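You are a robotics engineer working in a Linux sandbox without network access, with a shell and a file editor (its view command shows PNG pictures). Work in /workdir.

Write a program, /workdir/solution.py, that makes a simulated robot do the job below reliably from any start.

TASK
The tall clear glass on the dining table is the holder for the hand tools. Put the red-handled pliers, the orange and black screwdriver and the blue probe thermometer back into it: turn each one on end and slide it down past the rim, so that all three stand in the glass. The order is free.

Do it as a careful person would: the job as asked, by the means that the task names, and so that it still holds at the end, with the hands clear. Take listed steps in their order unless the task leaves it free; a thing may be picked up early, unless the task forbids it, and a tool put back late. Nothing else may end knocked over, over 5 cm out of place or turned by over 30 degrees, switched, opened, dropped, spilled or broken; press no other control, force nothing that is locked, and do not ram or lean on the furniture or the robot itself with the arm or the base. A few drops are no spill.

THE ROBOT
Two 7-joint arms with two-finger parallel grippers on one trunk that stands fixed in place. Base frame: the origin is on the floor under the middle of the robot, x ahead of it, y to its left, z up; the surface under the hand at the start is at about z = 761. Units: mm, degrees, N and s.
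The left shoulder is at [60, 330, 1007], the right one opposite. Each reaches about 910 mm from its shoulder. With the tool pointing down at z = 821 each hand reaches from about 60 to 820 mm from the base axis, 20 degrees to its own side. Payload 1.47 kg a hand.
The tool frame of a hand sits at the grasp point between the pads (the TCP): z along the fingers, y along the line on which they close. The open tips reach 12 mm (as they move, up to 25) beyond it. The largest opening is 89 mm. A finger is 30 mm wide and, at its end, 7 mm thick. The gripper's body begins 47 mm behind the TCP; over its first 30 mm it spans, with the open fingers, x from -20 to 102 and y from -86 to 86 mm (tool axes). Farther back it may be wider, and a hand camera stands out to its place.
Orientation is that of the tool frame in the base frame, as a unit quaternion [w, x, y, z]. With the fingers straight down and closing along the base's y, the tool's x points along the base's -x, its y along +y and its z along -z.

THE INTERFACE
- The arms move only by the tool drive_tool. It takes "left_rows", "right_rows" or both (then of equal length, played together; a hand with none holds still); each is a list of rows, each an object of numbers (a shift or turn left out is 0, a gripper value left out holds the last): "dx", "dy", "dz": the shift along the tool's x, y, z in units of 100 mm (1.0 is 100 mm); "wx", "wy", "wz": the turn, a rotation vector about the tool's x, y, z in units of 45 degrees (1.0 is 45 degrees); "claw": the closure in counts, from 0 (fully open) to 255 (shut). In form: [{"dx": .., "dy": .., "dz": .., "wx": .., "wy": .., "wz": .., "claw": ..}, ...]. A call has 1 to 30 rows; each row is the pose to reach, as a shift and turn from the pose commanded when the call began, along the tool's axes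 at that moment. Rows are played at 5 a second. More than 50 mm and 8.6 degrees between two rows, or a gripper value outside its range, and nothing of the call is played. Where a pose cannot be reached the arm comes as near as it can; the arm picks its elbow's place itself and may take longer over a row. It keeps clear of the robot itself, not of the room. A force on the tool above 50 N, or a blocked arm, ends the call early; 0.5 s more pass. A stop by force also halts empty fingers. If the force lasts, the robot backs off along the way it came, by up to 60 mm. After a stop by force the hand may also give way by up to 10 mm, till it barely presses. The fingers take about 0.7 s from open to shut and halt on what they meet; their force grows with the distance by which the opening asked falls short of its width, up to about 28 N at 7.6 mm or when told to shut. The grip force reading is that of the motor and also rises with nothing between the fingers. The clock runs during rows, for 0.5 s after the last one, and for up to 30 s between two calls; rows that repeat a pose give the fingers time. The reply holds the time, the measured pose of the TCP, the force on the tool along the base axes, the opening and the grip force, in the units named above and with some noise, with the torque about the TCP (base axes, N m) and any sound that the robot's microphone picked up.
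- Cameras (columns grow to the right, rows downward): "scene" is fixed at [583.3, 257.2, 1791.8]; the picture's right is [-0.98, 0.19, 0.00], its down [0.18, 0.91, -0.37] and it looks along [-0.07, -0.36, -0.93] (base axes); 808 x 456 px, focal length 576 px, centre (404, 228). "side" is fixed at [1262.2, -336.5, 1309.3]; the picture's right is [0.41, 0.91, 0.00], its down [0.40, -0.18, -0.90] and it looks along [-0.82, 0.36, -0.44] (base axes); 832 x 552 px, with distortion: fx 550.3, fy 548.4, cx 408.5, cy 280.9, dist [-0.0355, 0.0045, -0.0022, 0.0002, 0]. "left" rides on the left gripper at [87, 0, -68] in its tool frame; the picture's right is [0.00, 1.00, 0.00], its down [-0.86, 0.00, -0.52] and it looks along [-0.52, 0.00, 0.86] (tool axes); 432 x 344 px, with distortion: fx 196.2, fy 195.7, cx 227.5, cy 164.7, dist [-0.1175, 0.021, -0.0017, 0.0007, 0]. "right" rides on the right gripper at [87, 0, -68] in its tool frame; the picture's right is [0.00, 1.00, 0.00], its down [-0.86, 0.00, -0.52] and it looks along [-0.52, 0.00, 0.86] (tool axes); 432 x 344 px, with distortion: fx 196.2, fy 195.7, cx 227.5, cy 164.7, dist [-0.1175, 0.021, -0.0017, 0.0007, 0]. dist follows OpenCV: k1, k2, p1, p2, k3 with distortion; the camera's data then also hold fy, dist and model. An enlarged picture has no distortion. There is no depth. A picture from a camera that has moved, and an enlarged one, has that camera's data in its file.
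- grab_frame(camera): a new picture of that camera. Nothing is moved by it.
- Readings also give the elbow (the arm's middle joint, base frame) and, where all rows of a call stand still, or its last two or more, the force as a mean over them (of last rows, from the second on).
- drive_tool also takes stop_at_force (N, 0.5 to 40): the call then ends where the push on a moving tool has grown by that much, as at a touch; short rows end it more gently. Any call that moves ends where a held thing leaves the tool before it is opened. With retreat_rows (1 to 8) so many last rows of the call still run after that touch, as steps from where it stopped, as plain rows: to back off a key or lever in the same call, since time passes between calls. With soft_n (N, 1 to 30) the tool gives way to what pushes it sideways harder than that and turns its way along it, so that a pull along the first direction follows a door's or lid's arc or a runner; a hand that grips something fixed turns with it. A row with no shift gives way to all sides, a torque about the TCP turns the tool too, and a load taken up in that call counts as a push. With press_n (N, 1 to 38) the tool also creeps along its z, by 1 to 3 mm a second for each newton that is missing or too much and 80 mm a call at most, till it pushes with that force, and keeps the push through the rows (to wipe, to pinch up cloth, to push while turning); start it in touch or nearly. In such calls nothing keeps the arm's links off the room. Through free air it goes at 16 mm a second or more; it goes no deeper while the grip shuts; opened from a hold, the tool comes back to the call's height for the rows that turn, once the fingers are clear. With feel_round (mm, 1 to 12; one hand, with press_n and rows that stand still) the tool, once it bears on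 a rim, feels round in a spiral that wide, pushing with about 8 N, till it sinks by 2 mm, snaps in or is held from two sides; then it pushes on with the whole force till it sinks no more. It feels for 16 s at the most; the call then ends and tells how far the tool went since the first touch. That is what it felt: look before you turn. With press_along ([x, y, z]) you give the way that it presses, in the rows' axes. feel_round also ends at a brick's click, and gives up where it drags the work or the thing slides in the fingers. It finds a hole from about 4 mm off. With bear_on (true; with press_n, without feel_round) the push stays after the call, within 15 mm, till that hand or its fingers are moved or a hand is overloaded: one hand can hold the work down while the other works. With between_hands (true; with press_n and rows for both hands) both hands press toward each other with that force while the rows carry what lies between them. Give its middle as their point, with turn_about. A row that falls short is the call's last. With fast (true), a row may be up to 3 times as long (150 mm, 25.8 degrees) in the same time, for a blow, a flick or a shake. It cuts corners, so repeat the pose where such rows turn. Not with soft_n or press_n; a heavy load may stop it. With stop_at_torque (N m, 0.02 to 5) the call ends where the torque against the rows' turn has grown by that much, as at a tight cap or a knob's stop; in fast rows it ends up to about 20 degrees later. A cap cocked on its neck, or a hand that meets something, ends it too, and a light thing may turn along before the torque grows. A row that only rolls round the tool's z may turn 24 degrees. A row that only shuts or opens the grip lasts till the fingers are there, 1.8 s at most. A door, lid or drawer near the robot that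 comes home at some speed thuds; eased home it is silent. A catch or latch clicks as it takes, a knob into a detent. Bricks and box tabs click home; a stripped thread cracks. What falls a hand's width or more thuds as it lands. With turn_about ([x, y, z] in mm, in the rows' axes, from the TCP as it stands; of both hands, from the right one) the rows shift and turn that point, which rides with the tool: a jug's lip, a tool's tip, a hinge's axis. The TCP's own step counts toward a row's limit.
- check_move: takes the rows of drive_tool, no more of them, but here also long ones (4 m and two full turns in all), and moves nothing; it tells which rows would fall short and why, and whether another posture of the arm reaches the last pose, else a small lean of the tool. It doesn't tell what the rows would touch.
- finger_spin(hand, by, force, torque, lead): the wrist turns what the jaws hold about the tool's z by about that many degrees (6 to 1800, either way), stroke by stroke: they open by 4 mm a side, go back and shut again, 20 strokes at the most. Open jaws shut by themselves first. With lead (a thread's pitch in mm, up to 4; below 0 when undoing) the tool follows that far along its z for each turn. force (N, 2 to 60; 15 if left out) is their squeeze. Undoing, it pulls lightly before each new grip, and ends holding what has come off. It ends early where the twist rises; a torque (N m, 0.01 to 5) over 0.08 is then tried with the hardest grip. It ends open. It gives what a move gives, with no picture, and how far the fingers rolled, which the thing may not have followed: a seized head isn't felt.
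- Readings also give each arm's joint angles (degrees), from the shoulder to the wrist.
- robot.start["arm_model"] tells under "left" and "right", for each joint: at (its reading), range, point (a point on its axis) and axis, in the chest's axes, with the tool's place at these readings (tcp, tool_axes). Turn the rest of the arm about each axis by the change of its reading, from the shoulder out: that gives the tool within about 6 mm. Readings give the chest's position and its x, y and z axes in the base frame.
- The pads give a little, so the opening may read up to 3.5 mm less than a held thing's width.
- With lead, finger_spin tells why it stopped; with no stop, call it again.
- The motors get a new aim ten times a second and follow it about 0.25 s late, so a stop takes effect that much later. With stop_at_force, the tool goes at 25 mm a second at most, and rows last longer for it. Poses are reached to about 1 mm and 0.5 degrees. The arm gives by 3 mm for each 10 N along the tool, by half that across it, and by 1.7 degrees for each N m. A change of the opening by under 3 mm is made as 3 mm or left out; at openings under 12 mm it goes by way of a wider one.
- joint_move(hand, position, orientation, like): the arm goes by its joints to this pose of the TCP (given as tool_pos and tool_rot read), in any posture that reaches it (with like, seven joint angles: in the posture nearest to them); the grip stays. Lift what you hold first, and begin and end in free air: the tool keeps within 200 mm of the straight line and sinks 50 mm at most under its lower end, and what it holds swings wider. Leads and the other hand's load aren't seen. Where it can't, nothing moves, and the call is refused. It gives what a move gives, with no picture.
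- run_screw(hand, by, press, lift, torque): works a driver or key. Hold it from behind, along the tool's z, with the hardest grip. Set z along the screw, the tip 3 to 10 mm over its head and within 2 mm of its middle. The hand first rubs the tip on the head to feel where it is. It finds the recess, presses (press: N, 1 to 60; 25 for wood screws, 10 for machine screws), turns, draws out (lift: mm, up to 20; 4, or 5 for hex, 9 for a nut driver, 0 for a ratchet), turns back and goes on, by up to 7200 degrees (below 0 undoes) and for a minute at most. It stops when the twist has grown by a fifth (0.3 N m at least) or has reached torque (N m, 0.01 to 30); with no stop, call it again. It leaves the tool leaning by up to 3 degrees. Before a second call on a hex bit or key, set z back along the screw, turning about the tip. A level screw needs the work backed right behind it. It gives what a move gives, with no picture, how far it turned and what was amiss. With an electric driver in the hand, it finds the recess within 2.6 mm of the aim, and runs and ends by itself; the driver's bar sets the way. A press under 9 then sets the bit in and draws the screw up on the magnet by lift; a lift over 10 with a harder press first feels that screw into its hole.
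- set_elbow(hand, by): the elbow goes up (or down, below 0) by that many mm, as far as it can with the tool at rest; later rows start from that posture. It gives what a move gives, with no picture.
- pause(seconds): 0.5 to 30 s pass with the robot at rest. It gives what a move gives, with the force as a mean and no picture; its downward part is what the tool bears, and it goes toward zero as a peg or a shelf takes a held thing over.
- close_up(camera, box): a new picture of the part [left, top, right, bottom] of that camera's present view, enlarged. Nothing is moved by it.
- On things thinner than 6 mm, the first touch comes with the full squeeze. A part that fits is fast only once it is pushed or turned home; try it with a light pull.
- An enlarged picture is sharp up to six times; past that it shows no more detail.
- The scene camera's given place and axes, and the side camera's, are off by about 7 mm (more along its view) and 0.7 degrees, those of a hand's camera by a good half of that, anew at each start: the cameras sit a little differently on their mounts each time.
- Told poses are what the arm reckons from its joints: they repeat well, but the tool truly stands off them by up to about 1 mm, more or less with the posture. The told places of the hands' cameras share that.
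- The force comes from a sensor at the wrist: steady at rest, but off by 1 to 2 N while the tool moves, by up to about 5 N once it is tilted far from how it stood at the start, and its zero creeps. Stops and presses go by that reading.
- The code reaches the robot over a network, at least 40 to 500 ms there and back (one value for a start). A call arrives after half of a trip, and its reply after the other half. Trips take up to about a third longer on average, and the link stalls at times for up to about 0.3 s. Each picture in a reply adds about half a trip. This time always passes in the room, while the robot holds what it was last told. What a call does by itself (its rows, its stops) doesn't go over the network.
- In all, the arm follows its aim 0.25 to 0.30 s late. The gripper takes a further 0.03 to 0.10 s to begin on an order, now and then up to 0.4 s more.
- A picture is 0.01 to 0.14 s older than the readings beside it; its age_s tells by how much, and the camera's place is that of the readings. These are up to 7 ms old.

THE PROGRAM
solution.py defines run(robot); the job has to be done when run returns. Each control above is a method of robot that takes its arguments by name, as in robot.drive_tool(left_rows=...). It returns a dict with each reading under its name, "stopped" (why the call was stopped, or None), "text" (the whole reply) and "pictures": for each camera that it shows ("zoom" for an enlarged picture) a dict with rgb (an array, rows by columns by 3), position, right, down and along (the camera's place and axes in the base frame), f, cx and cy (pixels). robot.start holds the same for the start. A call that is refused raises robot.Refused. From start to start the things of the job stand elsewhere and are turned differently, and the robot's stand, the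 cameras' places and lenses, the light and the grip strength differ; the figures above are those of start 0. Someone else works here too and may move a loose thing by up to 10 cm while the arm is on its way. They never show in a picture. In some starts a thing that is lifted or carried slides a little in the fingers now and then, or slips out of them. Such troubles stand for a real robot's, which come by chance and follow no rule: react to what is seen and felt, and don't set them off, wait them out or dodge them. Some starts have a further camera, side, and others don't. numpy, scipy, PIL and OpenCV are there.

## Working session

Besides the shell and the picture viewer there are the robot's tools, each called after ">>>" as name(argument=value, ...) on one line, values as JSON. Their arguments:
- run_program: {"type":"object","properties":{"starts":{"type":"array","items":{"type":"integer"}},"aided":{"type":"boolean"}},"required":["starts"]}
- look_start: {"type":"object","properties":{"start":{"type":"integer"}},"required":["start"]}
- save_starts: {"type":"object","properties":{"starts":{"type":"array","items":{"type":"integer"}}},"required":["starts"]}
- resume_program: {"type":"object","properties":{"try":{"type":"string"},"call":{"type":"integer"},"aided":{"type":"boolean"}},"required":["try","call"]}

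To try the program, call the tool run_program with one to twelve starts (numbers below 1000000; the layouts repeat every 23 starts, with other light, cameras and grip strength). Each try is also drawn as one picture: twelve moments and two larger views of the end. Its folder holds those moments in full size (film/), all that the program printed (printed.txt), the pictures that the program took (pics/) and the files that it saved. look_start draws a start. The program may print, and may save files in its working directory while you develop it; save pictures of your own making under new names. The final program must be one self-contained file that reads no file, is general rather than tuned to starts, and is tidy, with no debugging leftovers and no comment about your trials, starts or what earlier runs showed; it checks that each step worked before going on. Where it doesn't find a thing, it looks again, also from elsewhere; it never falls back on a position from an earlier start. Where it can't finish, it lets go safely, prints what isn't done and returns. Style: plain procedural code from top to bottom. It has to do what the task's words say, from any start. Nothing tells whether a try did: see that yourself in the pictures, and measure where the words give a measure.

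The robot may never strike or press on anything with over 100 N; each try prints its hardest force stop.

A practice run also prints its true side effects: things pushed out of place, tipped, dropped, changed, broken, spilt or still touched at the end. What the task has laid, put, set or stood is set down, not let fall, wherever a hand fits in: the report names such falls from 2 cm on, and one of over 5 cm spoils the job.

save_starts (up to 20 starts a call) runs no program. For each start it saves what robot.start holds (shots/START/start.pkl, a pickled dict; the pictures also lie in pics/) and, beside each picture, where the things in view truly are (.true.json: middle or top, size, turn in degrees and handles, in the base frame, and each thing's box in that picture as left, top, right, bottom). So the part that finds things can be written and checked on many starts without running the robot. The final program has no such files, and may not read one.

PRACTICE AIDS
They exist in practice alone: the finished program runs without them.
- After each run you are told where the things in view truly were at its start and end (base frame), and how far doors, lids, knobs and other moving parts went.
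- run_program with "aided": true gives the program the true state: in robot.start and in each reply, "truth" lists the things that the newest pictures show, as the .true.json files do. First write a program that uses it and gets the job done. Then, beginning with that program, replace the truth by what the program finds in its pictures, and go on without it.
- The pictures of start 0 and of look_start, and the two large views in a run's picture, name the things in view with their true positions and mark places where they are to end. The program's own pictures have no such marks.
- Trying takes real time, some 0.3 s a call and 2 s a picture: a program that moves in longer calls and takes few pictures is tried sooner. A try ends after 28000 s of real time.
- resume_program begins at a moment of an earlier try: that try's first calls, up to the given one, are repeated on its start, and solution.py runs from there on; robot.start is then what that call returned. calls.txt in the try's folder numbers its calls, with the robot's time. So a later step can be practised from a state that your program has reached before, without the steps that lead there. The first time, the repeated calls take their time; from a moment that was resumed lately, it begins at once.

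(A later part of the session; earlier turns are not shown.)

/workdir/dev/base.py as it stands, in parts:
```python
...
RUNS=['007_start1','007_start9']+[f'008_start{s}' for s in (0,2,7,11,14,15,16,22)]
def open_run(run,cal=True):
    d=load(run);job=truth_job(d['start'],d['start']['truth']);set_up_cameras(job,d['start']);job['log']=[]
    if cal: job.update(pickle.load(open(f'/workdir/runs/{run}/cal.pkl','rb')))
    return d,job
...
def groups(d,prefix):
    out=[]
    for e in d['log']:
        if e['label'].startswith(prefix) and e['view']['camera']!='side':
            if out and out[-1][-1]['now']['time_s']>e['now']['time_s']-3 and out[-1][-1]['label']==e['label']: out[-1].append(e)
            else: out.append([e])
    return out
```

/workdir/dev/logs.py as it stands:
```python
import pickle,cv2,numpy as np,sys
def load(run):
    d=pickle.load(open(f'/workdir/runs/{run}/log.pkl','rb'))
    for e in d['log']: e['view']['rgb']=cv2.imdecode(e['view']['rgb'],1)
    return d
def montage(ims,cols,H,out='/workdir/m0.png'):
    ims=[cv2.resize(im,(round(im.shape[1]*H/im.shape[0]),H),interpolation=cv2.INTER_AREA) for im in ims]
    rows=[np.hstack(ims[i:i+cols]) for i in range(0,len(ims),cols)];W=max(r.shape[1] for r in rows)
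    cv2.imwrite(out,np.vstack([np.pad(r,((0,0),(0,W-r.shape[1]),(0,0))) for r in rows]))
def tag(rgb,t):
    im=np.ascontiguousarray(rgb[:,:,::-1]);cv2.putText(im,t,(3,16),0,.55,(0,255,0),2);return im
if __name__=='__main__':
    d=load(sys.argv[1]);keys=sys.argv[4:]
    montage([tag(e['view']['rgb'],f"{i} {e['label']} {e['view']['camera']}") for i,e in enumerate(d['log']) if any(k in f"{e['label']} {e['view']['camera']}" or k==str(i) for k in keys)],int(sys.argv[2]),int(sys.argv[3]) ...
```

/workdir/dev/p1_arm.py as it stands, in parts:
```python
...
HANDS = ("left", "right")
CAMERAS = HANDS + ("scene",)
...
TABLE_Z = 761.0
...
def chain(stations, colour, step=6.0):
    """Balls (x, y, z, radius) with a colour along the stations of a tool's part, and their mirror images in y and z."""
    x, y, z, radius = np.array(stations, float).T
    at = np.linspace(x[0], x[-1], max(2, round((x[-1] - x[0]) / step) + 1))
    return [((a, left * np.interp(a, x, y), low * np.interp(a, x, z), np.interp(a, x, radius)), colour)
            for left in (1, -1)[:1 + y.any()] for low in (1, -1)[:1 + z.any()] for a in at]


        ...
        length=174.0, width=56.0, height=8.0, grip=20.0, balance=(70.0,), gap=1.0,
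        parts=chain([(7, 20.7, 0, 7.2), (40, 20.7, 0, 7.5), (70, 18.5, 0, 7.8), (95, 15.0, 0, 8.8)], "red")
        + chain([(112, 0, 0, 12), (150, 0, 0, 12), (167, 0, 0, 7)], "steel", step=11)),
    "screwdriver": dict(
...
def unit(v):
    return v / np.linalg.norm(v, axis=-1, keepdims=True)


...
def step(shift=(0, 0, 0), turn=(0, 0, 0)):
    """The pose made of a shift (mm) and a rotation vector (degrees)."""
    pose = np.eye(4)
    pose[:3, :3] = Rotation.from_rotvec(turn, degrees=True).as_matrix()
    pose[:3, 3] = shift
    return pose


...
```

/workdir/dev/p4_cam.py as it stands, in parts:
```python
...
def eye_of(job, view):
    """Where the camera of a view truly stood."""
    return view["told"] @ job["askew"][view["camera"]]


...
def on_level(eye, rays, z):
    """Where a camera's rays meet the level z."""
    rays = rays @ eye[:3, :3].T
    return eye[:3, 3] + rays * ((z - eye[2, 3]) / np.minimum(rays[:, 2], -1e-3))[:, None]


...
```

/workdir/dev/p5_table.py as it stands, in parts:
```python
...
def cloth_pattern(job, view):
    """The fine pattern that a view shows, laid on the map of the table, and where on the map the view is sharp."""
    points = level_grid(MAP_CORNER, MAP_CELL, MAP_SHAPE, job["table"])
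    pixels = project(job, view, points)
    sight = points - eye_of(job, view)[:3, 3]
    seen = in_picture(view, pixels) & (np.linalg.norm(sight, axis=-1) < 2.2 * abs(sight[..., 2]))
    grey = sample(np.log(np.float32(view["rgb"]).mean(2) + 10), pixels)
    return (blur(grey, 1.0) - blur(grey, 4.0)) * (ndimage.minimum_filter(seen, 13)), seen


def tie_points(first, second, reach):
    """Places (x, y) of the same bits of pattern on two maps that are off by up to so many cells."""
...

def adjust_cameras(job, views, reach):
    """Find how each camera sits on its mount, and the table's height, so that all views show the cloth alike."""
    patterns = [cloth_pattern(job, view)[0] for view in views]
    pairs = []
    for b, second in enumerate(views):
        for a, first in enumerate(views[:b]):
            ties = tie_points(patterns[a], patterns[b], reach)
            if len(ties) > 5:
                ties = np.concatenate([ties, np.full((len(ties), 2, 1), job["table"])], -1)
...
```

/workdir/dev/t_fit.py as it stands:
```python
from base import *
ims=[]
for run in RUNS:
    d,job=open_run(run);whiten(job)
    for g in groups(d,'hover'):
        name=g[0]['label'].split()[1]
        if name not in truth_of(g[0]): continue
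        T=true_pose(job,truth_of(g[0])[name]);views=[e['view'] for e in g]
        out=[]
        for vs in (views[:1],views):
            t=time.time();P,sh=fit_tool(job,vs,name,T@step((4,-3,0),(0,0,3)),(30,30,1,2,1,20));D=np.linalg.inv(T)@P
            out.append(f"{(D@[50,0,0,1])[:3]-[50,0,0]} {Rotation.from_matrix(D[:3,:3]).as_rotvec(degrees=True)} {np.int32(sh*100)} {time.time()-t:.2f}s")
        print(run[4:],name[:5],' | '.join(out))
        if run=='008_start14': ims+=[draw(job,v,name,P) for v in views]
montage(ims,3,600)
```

View /workdir/m1.png

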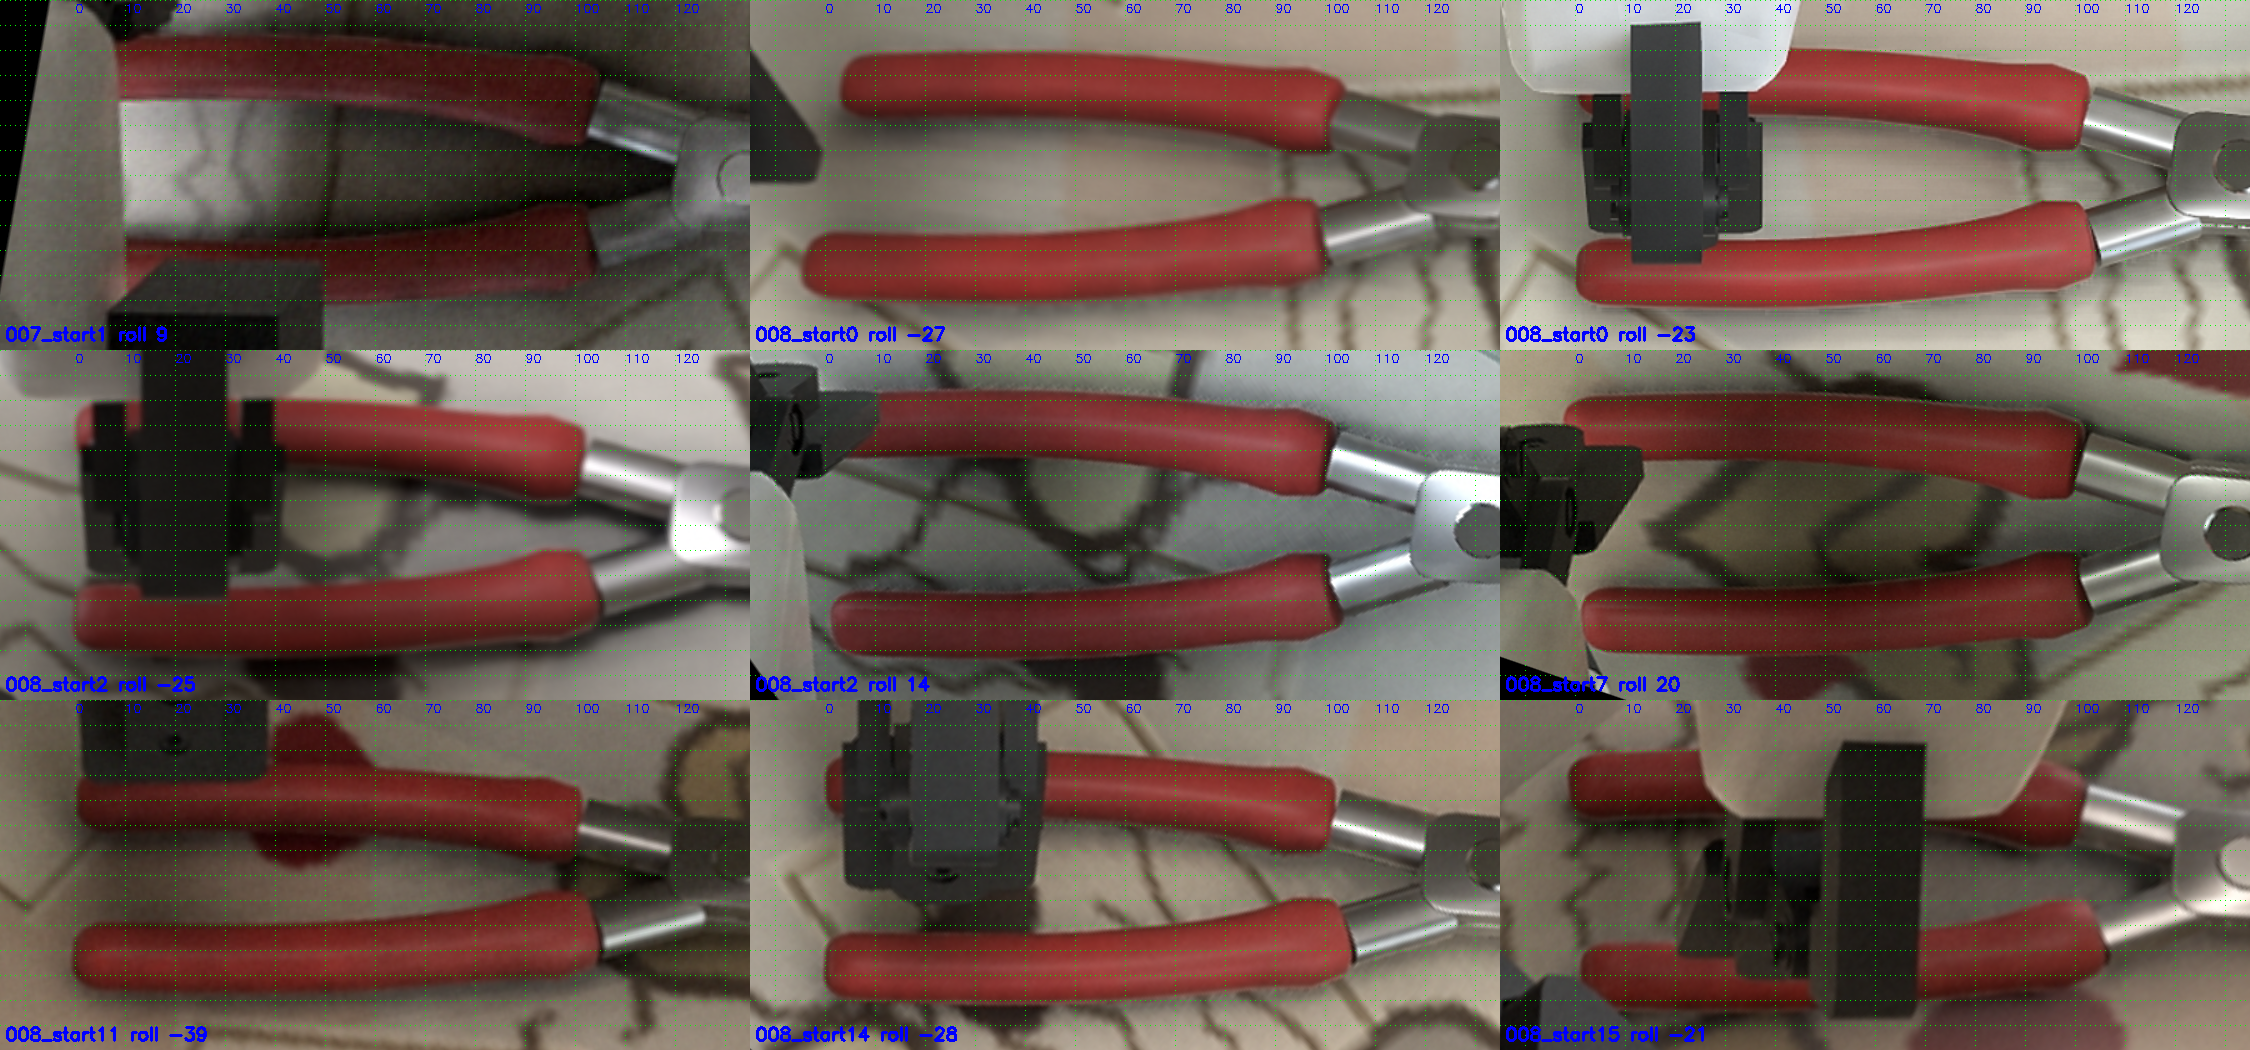

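View /workdir/m0.png

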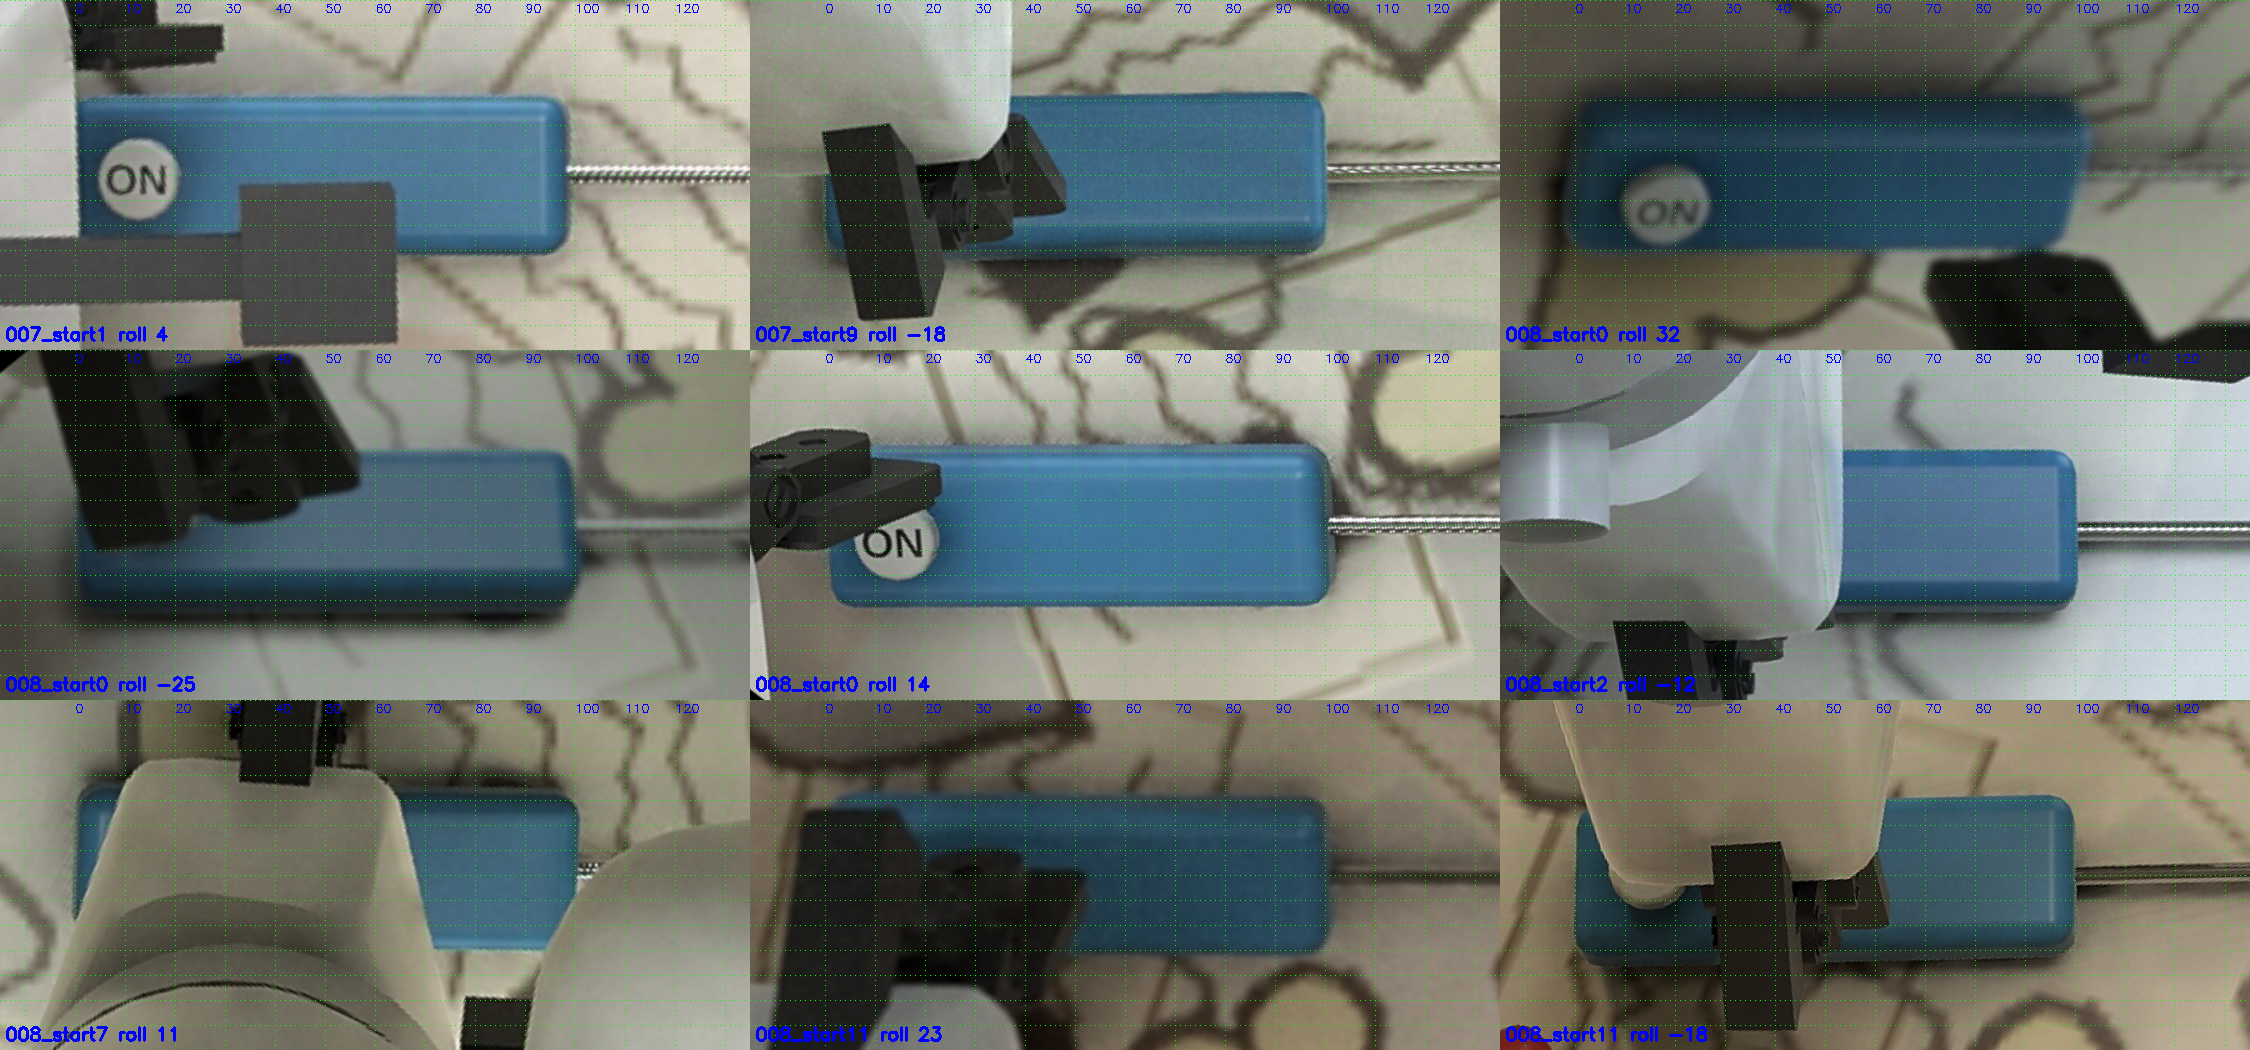

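```bash
cd /workdir/dev && python3 - <<'E'
s=open('/workdir/dev/p1_arm.py').read()
s=s.replace("chain([(7, 20.7, 0, 7.2), (40, 20.7, 0, 7.5), (70, 18.5, 0, 7.8), (95, 15.0, 0, 8.8)], \"red\")","chain([(6, 20.3, 0, 6.2), (35, 20.8, 0, 6.7), (70, 18.2, 0, 7.1), (94, 14.5, 0, 8.2)], \"red\")")
s=s.replace("chain([(112, 0, 0, 12), (150, 0, 0, 12), (167, 0, 0, 7)], \"steel\", step=11)","chain([(106, 10, 0, 5), (122, 5, 0, 6), (145, 6, 0, 6), (169, 1, 0, 5)], \"steel\", step=9)")
open('/workdir/dev/p1_arm.py','w').write(s)
s=open('/workdir/dev/p5_table.py').read()
a=s.index('def adjust_cameras')
s=s[:a]+'''def tie_in(job, view, reach=11):
    """Tie a view to the earlier ones by the bits of cloth that they share."""
    pattern = cloth_pattern(job, view)
    for number, (earlier, its_pattern) in enumerate(job["tied"]):
        ties = tie_points(its_pattern, pattern, reach)
        if len(ties) > 5:
            ties = np.concatenate([ties, np.full((len(ties), 2, 1), job["table"])], -1)
            eyes = eye_of(job, earlier), eye_of(job, view)
            rays = [unit(ties[:, k] - eye[:3, 3]) @ eye[:3, :3] for k, eye in enumerate(eyes)]
            job["ties"].append(list(zip((number, len(job["tied"])), rays)))
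    job["tied"].append((view, pattern))


def adjust_cameras(job):
    """Find how each camera sits on its mount, and the table's height, so that the tied views show the cloth alike.

    Returns the points of the cloth on which they agree.
    """
    views = [view for view, _ in job["tied"]]

    def settle(values, most=None):
        job["table"] = TABLE_Z + 5 * values[-1]
        sixes = values[:-1].reshape(-1, 2, 3)
        for camera, (shift, turn) in zip(CAMERAS, sixes):
            size = 0.5 if camera in HANDS else 1.0
            job["askew"][camera] = step(size * shift * (5, 5, 12), size * turn * 0.6)
        eyes = [eye_of(job, view) @ step(0.5 * shift, 0.06 * turn) for view, (shift, turn) in zip(views, sixes[len(CAMERAS):])]
        return np.concatenate([[on_level(eyes[k], rays[::1 + len(rays) // (most or 1e6).__int__()], job["table"]) for k, rays in pair]
                               for pair in job["ties"]], 1)

    def misfit(values, scale):
        gaps = np.diff(settle(values, 60), axis=0)[0, :, :2]
        size = (gaps ** 2).sum(1, keepdims=True) + 1e-9
        return np.concatenate([(scale * gaps * np.sqrt(np.log1p(size / scale ** 2) / size)).ravel(), values])

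    values = np.zeros(6 * (len(CAMERAS) + len(views)) + 1)
    for scale in (6.0, 1.0):
        values = optimize.least_squares(misfit, values, args=(scale,), ftol=1e-3).x
    ends = settle(values)
    job["dbg"] = values, np.linalg.norm(ends[0] - ends[1], axis=1)  # DBG
    return ends.mean(0)[np.linalg.norm(ends[0] - ends[1], axis=1) < 1.5]
'''
s=s.replace("* (ndimage.minimum_filter(seen, 13)), seen","* ndimage.minimum_filter(seen, 13)")
open('/workdir/dev/p5_table.py','w').write(s)
E
cat > t_cal.py <<'E'
from base import *
for run in RUNS:
    d,job=open_run(run,False);job['tied']=[];job['ties']=[]
    views=[job['first'][c] for c in CAMERAS]+[e['view'] for e in d['log'] if e['label']=='survey' and e['view']['camera']!='scene']
    near=[next((g[0]['view'] for g in groups(d,'hover') if g[0]['view']['camera']==h),None) for h in HANDS]
    for k,vs in enumerate((views,[v for v in near if v])):
        t=time.time()
        for v in vs: tie_in(job,v)
        t1=time.time();pts=adjust_cameras(job)
        v,g=job['dbg'];print(run,len(g),len(pts),'med %.2f'%np.median(g),'z %.1f'%job['table'],[job['askew'][c][:3,3].round(1).tolist() for c in CAMERAS],'%.1fs %.1fs'%(t1-t,time.time()-t1))
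        pickle.dump(dict(askew=job['askew'],table=job['table'],ties=pts),open(f'/workdir/runs/{run}/cal{"0" if k==0 else ""}.pkl','wb'))
E
python3 t_cal.py; python3 t_fit.py
```

```text
007_start1 3119 2888 med 0.45 z 761.7 [[-1.3, 2.3, 5.8], [-2.3, 0.3, -3.5], [5.4, -2.7, -6.7]] 3.2s 0.3s
007_start1 3237 2892 med 0.48 z 760.9 [[-1.4, 2.9, 8.3], [-1.2, 0.3, -0.4], [5.1, -1.1, -3.2]] 0.3s 0.7s
007_start9 3371 3167 med 0.33 z 760.7 [[1.6, 1.0, 2.6], [-1.9, 2.7, -0.8], [-3.2, -5.3, 0.6]] 3.2s 0.3s
007_start9 3426 3170 med 0.34 z 760.8 [[1.8, 1.1, 2.8], [-1.4, 2.5, -0.4], [-2.9, -5.1, 1.3]] 0.1s 0.5s
008_start0 3342 3089 med 0.49 z 761.5 [[-1.6, 0.2, -1.3], [0.9, 1.9, -6.3], [0.4, 2.5, 12.6]] 3.1s 0.3s
008_start0 3454 3109 med 0.51 z 760.9 [[-1.3, 0.1, -1.2], [0.6, 2.0, -6.6], [0.7, 2.3, 11.7]] 0.3s 0.8s
008_start2 2474 2209 med 0.56 z 760.8 [[-2.2, 1.1, 14.2], [0.2, -2.8, -2.1], [-8.7, 5.8, -14.5]] 3.0s 0.6s
008_start2 2530 2211 med 0.57 z 760.8 [[-2.4, 0.8, 15.3], [0.3, -2.8, -1.1], [-8.8, 6.1, -12.9]] 0.1s 0.5s
008_start7 3501 3302 med 0.44 z 761.0 [[2.2, 5.2, 5.2], [-2.7, -1.6, 2.3], [0.8, 0.0, 6.3]] 3.8s 0.5s
008_start7 3524 3305 med 0.44 z 761.7 [[2.1, 5.0, 4.8], [-2.7, -1.9, 2.0], [1.0, -0.3, 6.3]] 0.1s 1.0s
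008_start11 2338 2155 med 0.47 z 761.2 [[2.5, 6.0, 6.4], [1.5, 2.6, 12.1], [-1.7, -1.4, -0.9]] 2.8s 0.5s
008_start11 2430 2163 med 0.49 z 760.0 [[2.6, 5.7, 8.9], [2.1, 3.2, 14.2], [-1.4, -0.8, 2.2]] 0.3s 1.4s
008_start14 2861 2615 med 0.47 z 760.4 [[-2.7, 0.6, 0.5], [0.5, 1.8, -5.2], [-2.7, 3.5, 12.5]] 3.6s 0.4s
008_start14 3004 2631 med 0.50 z 758.9 [[-2.9, 1.3, 2.4], [0.5, 1.7, -4.0], [-3.1, 4.5, 13.2]] 0.3s 0.8s
008_start15 2541 2382 med 0.39 z 761.7 [[-1.0, 2.1, 8.1], [-0.2, 2.8, -1.2], [1.2, -6.6, 18.5]] 2.5s 0.3s
008_start15 2564 2386 med 0.39 z 761.8 [[-1.0, 2.1, 7.8], [-0.3, 2.9, -1.5], [1.2, -6.7, 17.9]] 0.1s 0.6s
008_start16 3349 3168 med 0.39 z 760.6 [[0.4, 2.4, 6.2], [-2.4, 0.3, -0.6], [1.3, 2.1, -7.9]] 3.0s 0.3s
008_start16 3470 3183 med 0.41 z 760.0 [[0.2, 2.4, 9.0], [-2.3, 0.5, 2.5], [1.7, 2.8, -1.7]] 0.3s 0.8s
008_start22 3621 3449 med 0.38 z 761.0 [[4.8, -0.2, 8.1], [1.7, -0.9, 1.0], [-6.4, 6.4, 3.3]] 3.1s 0.3s
008_start22 3633 3457 med 0.38 z 760.9 [[5.0, -0.0, 8.9], [1.7, -0.9, 1.8], [-6.5, 6.6, 4.9]] 0.1s 0.4s
start1 plier [2.1 1.4 0.2] [-0.1 -0.   0. ] [100] 0.01s | [2.4 0.5 0.4] [-0.3  0.1 -0. ] [98 80 26] 0.04s
start1 screw [ 2.7 -0.3  0. ] [-0.  -0.   0.7] [50] 0.01s | [ 0.3 -1.1  0.1] [-0.2 -0.2 -0.3] [39 57 69] 0.03s
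start1 screw [ 2.7 -0.5  0. ] [-0.  -0.  -1.7] [49] 0.01s | [ 1.  -1.4  0.1] [ 0.2 -0.2 -2.3] [45 58 65] 0.03s
start1 therm [ 1.  -0.4  0.2] [-0.  0.  0.] [93] 0.02s | [ 0.7 -0.4  0.3] [-0.6  0.1 -0. ] [89 85 66] 0.05s
start9 plier [-0.5 -1.  -0.1] [-0.1  0.2  0.4] [97] 0.01s | [-0.5 -0.4  0.1] [0.6 0.3 0.4] [97 79 37] 0.04s
start9 screw [0.5 0.3 0. ] [-0.   0.   1.1] [60] 0.01s | [ 0.8  0.3 -0. ] [-0.1 -0.   0.8] [60 46 41] 0.03s
start9 therm [-0.6  1.2  0.3] [0. 0. 0.] [94] 0.02s | [-0.6  1.   0.3] [-0.1  0.   0.5] [92 83 53] 0.05s
start0 plier [2.3 1.1 0. ] [-0.1 -0.  -0.8] [100] 0.01s | [2.  1.5 0.1] [ 1.7  0.2 -0.9] [100 100  76] 0.04s
start0 screw [-0.2  0.3  0. ] [-0.  -0.   0.2] [53] 0.01s | [-1.8  0.3  0.5] [ 0.  -0.2  0.5] [56 46 39] 0.03s
start0 therm [ 2.4 -0.5  0.3] [ 0.  -0.1 -0.1] [92] 0.02s | [ 2.3 -0.3  0.3] [ 0.8 -0.2  0.2] [92 90  0] 0.05s
start0 therm [-1.4 -0.7  0.2] [ 0.1  0.  -0.1] [95] 0.02s | [-1.2 -1.1 -0.1] [-0.5 -0.   0.2] [90 71 82] 0.05s
start2 plier [ 2.1  0.3 -0. ] [ 0.1  0.2 -0.2] [95] 0.01s | [ 2.8 -0.1  0.1] [ 0.3  0.4 -0.2] [95 72 91] 0.04s
start2 screw [ 0.1 -2.1  0.1] [ 0.  -0.   0.6] [58] 0.01s | [ 0.7 -1.5  0.1] [-0.  -0.   0.5] [60 29 61] 0.03s
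start2 therm [-1.  -0.5  0.2] [0.1 0.  0.5] [88] 0.02s | [-0.8  0.   0.1] [ 0.4 -0.   0.8] [89 82 25] 0.05s
start7 plier [-0.1  0.4 -0.1] [-0.   0.2  0.2] [93] 0.01s | [0.7 0.5 0. ] [-1.2  0.5  0.3] [94  6 86] 0.04s
start7 screw [ 0.6 -1.4  0.1] [-0.1 -0.   0.3] [69] 0.01s | [ 0.9 -1.   0.1] [-0.2 -0.1  0.6] [69 27 20] 0.03s
start7 screw [ 1.1 -1.9  0. ] [ 0.  -0.   0.4] [55] 0.01s | [ 0.4 -2.1 -0.1] [-0.1 -0.1  0.7] [58 28 18] 0.03s
start7 therm [ 0.6 -1.   0.3] [-0.1 -0.1 -0. ] [100] 0.02s | [ 0.3 -1.4  0.3] [ 0.2 -0.1  0. ] [98 61 23] 0.05s
start11 plier [2.1 0.2 0. ] [-0.   0.1 -0.1] [91] 0.01s | [ 1.1  0.1 -0.4] [ 0.8  0.6 -0.5] [90 82 29] 0.04s
start11 screw [0.3 1.  0. ] [0.  0.  0.1] [54] 0.01s | [-0.3  0.6  0.1] [ 0.  -0.4 -0.5] [54 45 22] 0.03s
start11 screw [1.  0.3 0. ] [0.  0.  0.4] [53] 0.01s | [ 0.1 -0.2  0.3] [ 0.1 -0.3 -0.1] [56 40 29] 0.03s
start11 therm [ 5.1 -0.8  0.3] [-0.1 -0.1 -0.1] [96] 0.02s | [ 1.5  0.1 -0.5] [ 0.2 -0.  -0.2] [81 62 50] 0.05s
start14 plier [ 3.5 -2.   0. ] [-0.   0.1 -0.1] [93] 0.02s | [ 1.5 -2.  -0.3] [ 1.3  0.2 -0.2] [83 80 23] 0.04s
start14 screw [ 0.5 -0.5  0. ] [-0.  -0.  -0.3] [55] 0.02s | [-1.7 -1.3  0.5] [-0.  -0.5 -0.5] [48 50 13] 0.04s
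start14 screw [0.8 0.1 0. ] [-0.  -0.   0.5] [53] 0.01s | [1.4 0.1 0.2] [ 0.2 -0.1  0.6] [52 39 48] 0.04s
start14 therm [ 0.1 -1.8  0.1] [-0.1 -0.   0. ] [90] 0.02s | [-1.9 -1.4  0.3] [ 0.8  0.1 -0.2] [90 94 41] 0.06s
start15 plier [ 3.3 -0.6 -0.1] [-0.   0.  -0.3] [93] 0.02s | [ 2.1 -0.5  0.1] [ 1.2  0.4 -0.5] [92 54 94] 0.05s
start15 screw [ 0.4 -1.   0.1] [-0.   0.   0.6] [54] 0.01s | [-2.4 -0.8  0.2] [ 0.  -0.2  1.3] [53 55 46] 0.04s
start15 screw [ 0.1 -0.2  0. ] [-0. -0. -1.] [54] 0.01s | [-3.2 -0.2  0.3] [ 0.2 -0.3 -0.4] [55 57 31] 0.04s
start15 therm [-0.4 -0.9  0.3] [0.  0.  0.4] [94] 0.02s | [-0.8 -0.9  0.3] [-0.7 -0.   0.5] [88 83 58] 0.06s
start16 plier [ 0.2 -0.4 -0. ] [ 0.  0. -0.] [100] 0.02s | [0.4 1.1 0.4] [ 1.5  0.4 -0.4] [100  98  65] 0.05s
start16 screw [0.5 1.5 0.1] [-0.1 -0.   0.3] [60] 0.01s | [-1.3  1.8  0.4] [-0.2 -0.3  0.7] [48 49 54] 0.05s
start16 screw [-0.9  0.5  0. ] [-0.  -0.   1.1] [57] 0.02s | [ 0.1  0.5 -0.1] [-0.2 -0.1  1.2] [54 40 53] 0.04s
start16 therm [0.7 1.3 0.2] [ 0.  -0.   0.2] [92] 0.02s | [1.1 0.2 0.3] [ 0.3 -0.1  0.2] [92 45 83] 0.06s
start22 plier [-1.3  0.7 -0.1] [ 0.   0.2 -0.2] [99] 0.02s | [-1.3  0.8  0.2] [-0.1  0.2 -0.1] [99 17 43] 0.04s
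start22 screw [-0.3  0.6  0. ] [-0.1  0.   1. ] [41] 0.01s | [ 0.9  0.4 -0. ] [-0.4 -0.   0.1] [49 55 58] 0.04s
start22 screw [ 1.5 -0.3  0.1] [-0.  0.  1.] [62] 0.02s | [ 1.3 -0.8  0.2] [ 0.  -0.1  0.6] [64  0 59] 0.04s
start22 therm [-2.7 -1.   0.2] [0.  0.  0.5] [93] 0.02s | [-2.4 -0.3  0. ] [0.9 0.  0.5] [95 47 96] 0.06s
start22 therm [-2.4  1.5  0.2] [-0.   0.  -0.4] [95] 0.02s | [-1.6  0.9  0.1] [ 0.1 -0.1 -0.4] [98 44 13] 0.06s
```

```bash
cd /workdir/dev && cat > t_dbg.py <<'E'
from base import *
for run in RUNS:
    d,job=open_run(run,False);job['tied']=[];job['ties']=[]
    job.update(pickle.load(open(f'/workdir/runs/{run}/cal0.pkl','rb')));job['ties']=[]
    ref=[e['view'] for e in d['log'] if e['label']=='survey' and e['view']['camera']!='scene']+[job['first']['scene']]
    pats=[cloth_pattern(job,v) for v in ref]
    for g in groups(d,'hover')[:3]:
        v=g[0]['view'];h=v['camera'];p=cloth_pattern(job,v)
        T=np.vstack([tie_points(q,p,6) for q in pats])
        if len(T)<4: print(run,'few');continue
        dd=T[:,1]-T[:,0];e=eye_of(job,v);r=T[:,1]-e[:2,3]
        A=np.zeros((len(T),2,3));A[:,0,0]=A[:,1,1]=1;A[:,:,2]=r/(e[2,3]-761)
        x=np.linalg.lstsq(A.reshape(-1,3),dd.ravel(),rcond=None)[0]
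        print(run,g[0]['label'],h,len(T),'moved',np.array(g[-1]['now'][h+'_tool_pos'])-g[0]['now'][h+'_tool_pos'],'shift/height err',x,'res %.1f'%np.median(abs(A@x-dd)),'F',g[0]['now'][h+'_force'])
E
python3 t_dbg.py
```

```text
007_start1 hover pliers left 51 moved [0. 0. 0.] shift/height err [-1.4 -1.9 -1.3] res 0.4 F [-0.1, -0.4, 0.1]
007_start1 hover screwdriver right 81 moved [0. 0. 0.] shift/height err [ 0.7  0.9 -1.2] res 0.6 F [0.1, -0.3, -0.2]
007_start1 hover screwdriver right 78 moved [0. 0. 0.] shift/height err [ 0.4  1.  -1.1] res 0.6 F [0.3, -0.8, -0.2]
007_start9 hover pliers right 46 moved [0. 0. 0.] shift/height err [ 0.1  0.7 -0. ] res 0.3 F [0.1, 0.0, -0.1]
007_start9 hover screwdriver right 87 moved [0. 0. 0.] shift/height err [-0.1  0.3 -0.4] res 0.4 F [0.0, -0.1, 0.1]
007_start9 hover thermometer right 61 moved [0. 0. 0.] shift/height err [ 0.7  0.1 -0.1] res 0.3 F [0.8, -0.1, -0.1]
008_start0 hover pliers right 67 moved [0. 0. 0.] shift/height err [-0.9 -0.3 -0.8] res 0.3 F [-0.3, 0.1, -0.1]
008_start0 hover screwdriver left 83 moved [0. 0. 0.] shift/height err [-0.4  0.7 -0.5] res 0.5 F [0.5, 0.0, -0.3]
008_start0 hover thermometer left 38 moved [0. 0. 0.] shift/height err [-0.5  0.4 -0.7] res 0.2 F [0.2, -0.5, -0.9]
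008_start2 hover pliers left 59 moved [0. 0. 0.] shift/height err [ 0.3 -0.5  0.3] res 0.4 F [0.1, 0.2, 0.0]
008_start2 hover screwdriver left 65 moved [0. 0. 0.] shift/height err [ 0.1  0.7 -0.4] res 0.3 F [0.0, -0.2, 0.1]
008_start2 hover thermometer left 52 moved [0. 0. 0.] shift/height err [ 0.3 -0.7  0. ] res 0.4 F [0.0, 0.0, -0.2]
008_start7 hover pliers right 30 moved [0. 0. 0.] shift/height err [ 0.7  0.9 -0.5] res 0.3 F [-0.1, -0.1, 0.0]
008_start7 hover screwdriver right 165 moved [0. 0. 0.] shift/height err [-0.1 -0.6  0.2] res 0.5 F [0.3, 0.8, -0.3]
008_start7 hover screwdriver right 36 moved [0. 0. 0.] shift/height err [-0.1 -0.3  0.4] res 0.3 F [-0.5, 0.0, -0.5]
008_start11 hover pliers right 42 moved [0. 0. 0.] shift/height err [0.2 0.2 0.6] res 0.4 F [0.2, -0.4, 0.4]
008_start11 hover screwdriver left 43 moved [0. 0. 0.] shift/height err [ 0.1 -0.8 -1.4] res 0.6 F [0.6, -0.2, -0.2]
008_start11 hover screwdriver left 43 moved [0. 0. 0.] shift/height err [ 0.4 -0.6 -1.9] res 0.8 F [0.4, -0.3, 0.0]
008_start14 hover pliers right 57 moved [0. 0. 0.] shift/height err [-0.3 -0.7 -0. ] res 0.4 F [-0.1, -0.1, 0.6]
008_start14 hover screwdriver left 78 moved [0. 0. 0.] shift/height err [0.4 1.5 0.2] res 0.8 F [-0.1, 0.2, -0.5]
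008_start14 hover screwdriver left 65 moved [0. 0. 0.] shift/height err [ 0.1  1.6 -0.6] res 0.6 F [-0.3, -0.1, -0.5]
008_start15 hover pliers left 13 moved [0. 0. 0.] shift/height err [ 1.6 -0.8 -1.8] res 0.7 F [0.1, -0.1, 0.1]
008_start15 hover screwdriver left 62 moved [0. 0. 0.] shift/height err [ 0.6  1.3 -0.7] res 0.3 F [0.6, -0.2, -0.2]
008_start15 hover screwdriver left 43 moved [0. 0. 0.] shift/height err [ 0.8  1.1 -0.7] res 0.3 F [0.3, 0.2, -0.2]
008_start16 hover pliers right 22 moved [0. 0. 0.] shift/height err [ 0.5 -0.2 -1.8] res 0.5 F [0.4, -0.1, -0.6]
008_start16 hover screwdriver left 113 moved [0. 0. 0.] shift/height err [-0.3  0.4  0.4] res 0.4 F [-0.1, -0.3, -0.1]
008_start16 hover screwdriver right 83 moved [0. 0. 0.] shift/height err [-0.6 -0.   0.1] res 0.3 F [0.6, 0.0, 0.0]
008_start22 hover pliers left 30 moved [0. 0. 0.] shift/height err [ 1.5 -0.1  0.5] res 0.6 F [-0.3, -0.1, -0.3]
008_start22 hover screwdriver left 65 moved [0. 0. 0.] shift/height err [-0.1  0.2  0.7] res 0.3 F [0.1, -0.3, -0.4]
008_start22 hover screwdriver left 38 moved [0. 0. 0.] shift/height err [0.5 0.8 0.7] res 0.4 F [0.4, -0.4, -0.4]
```

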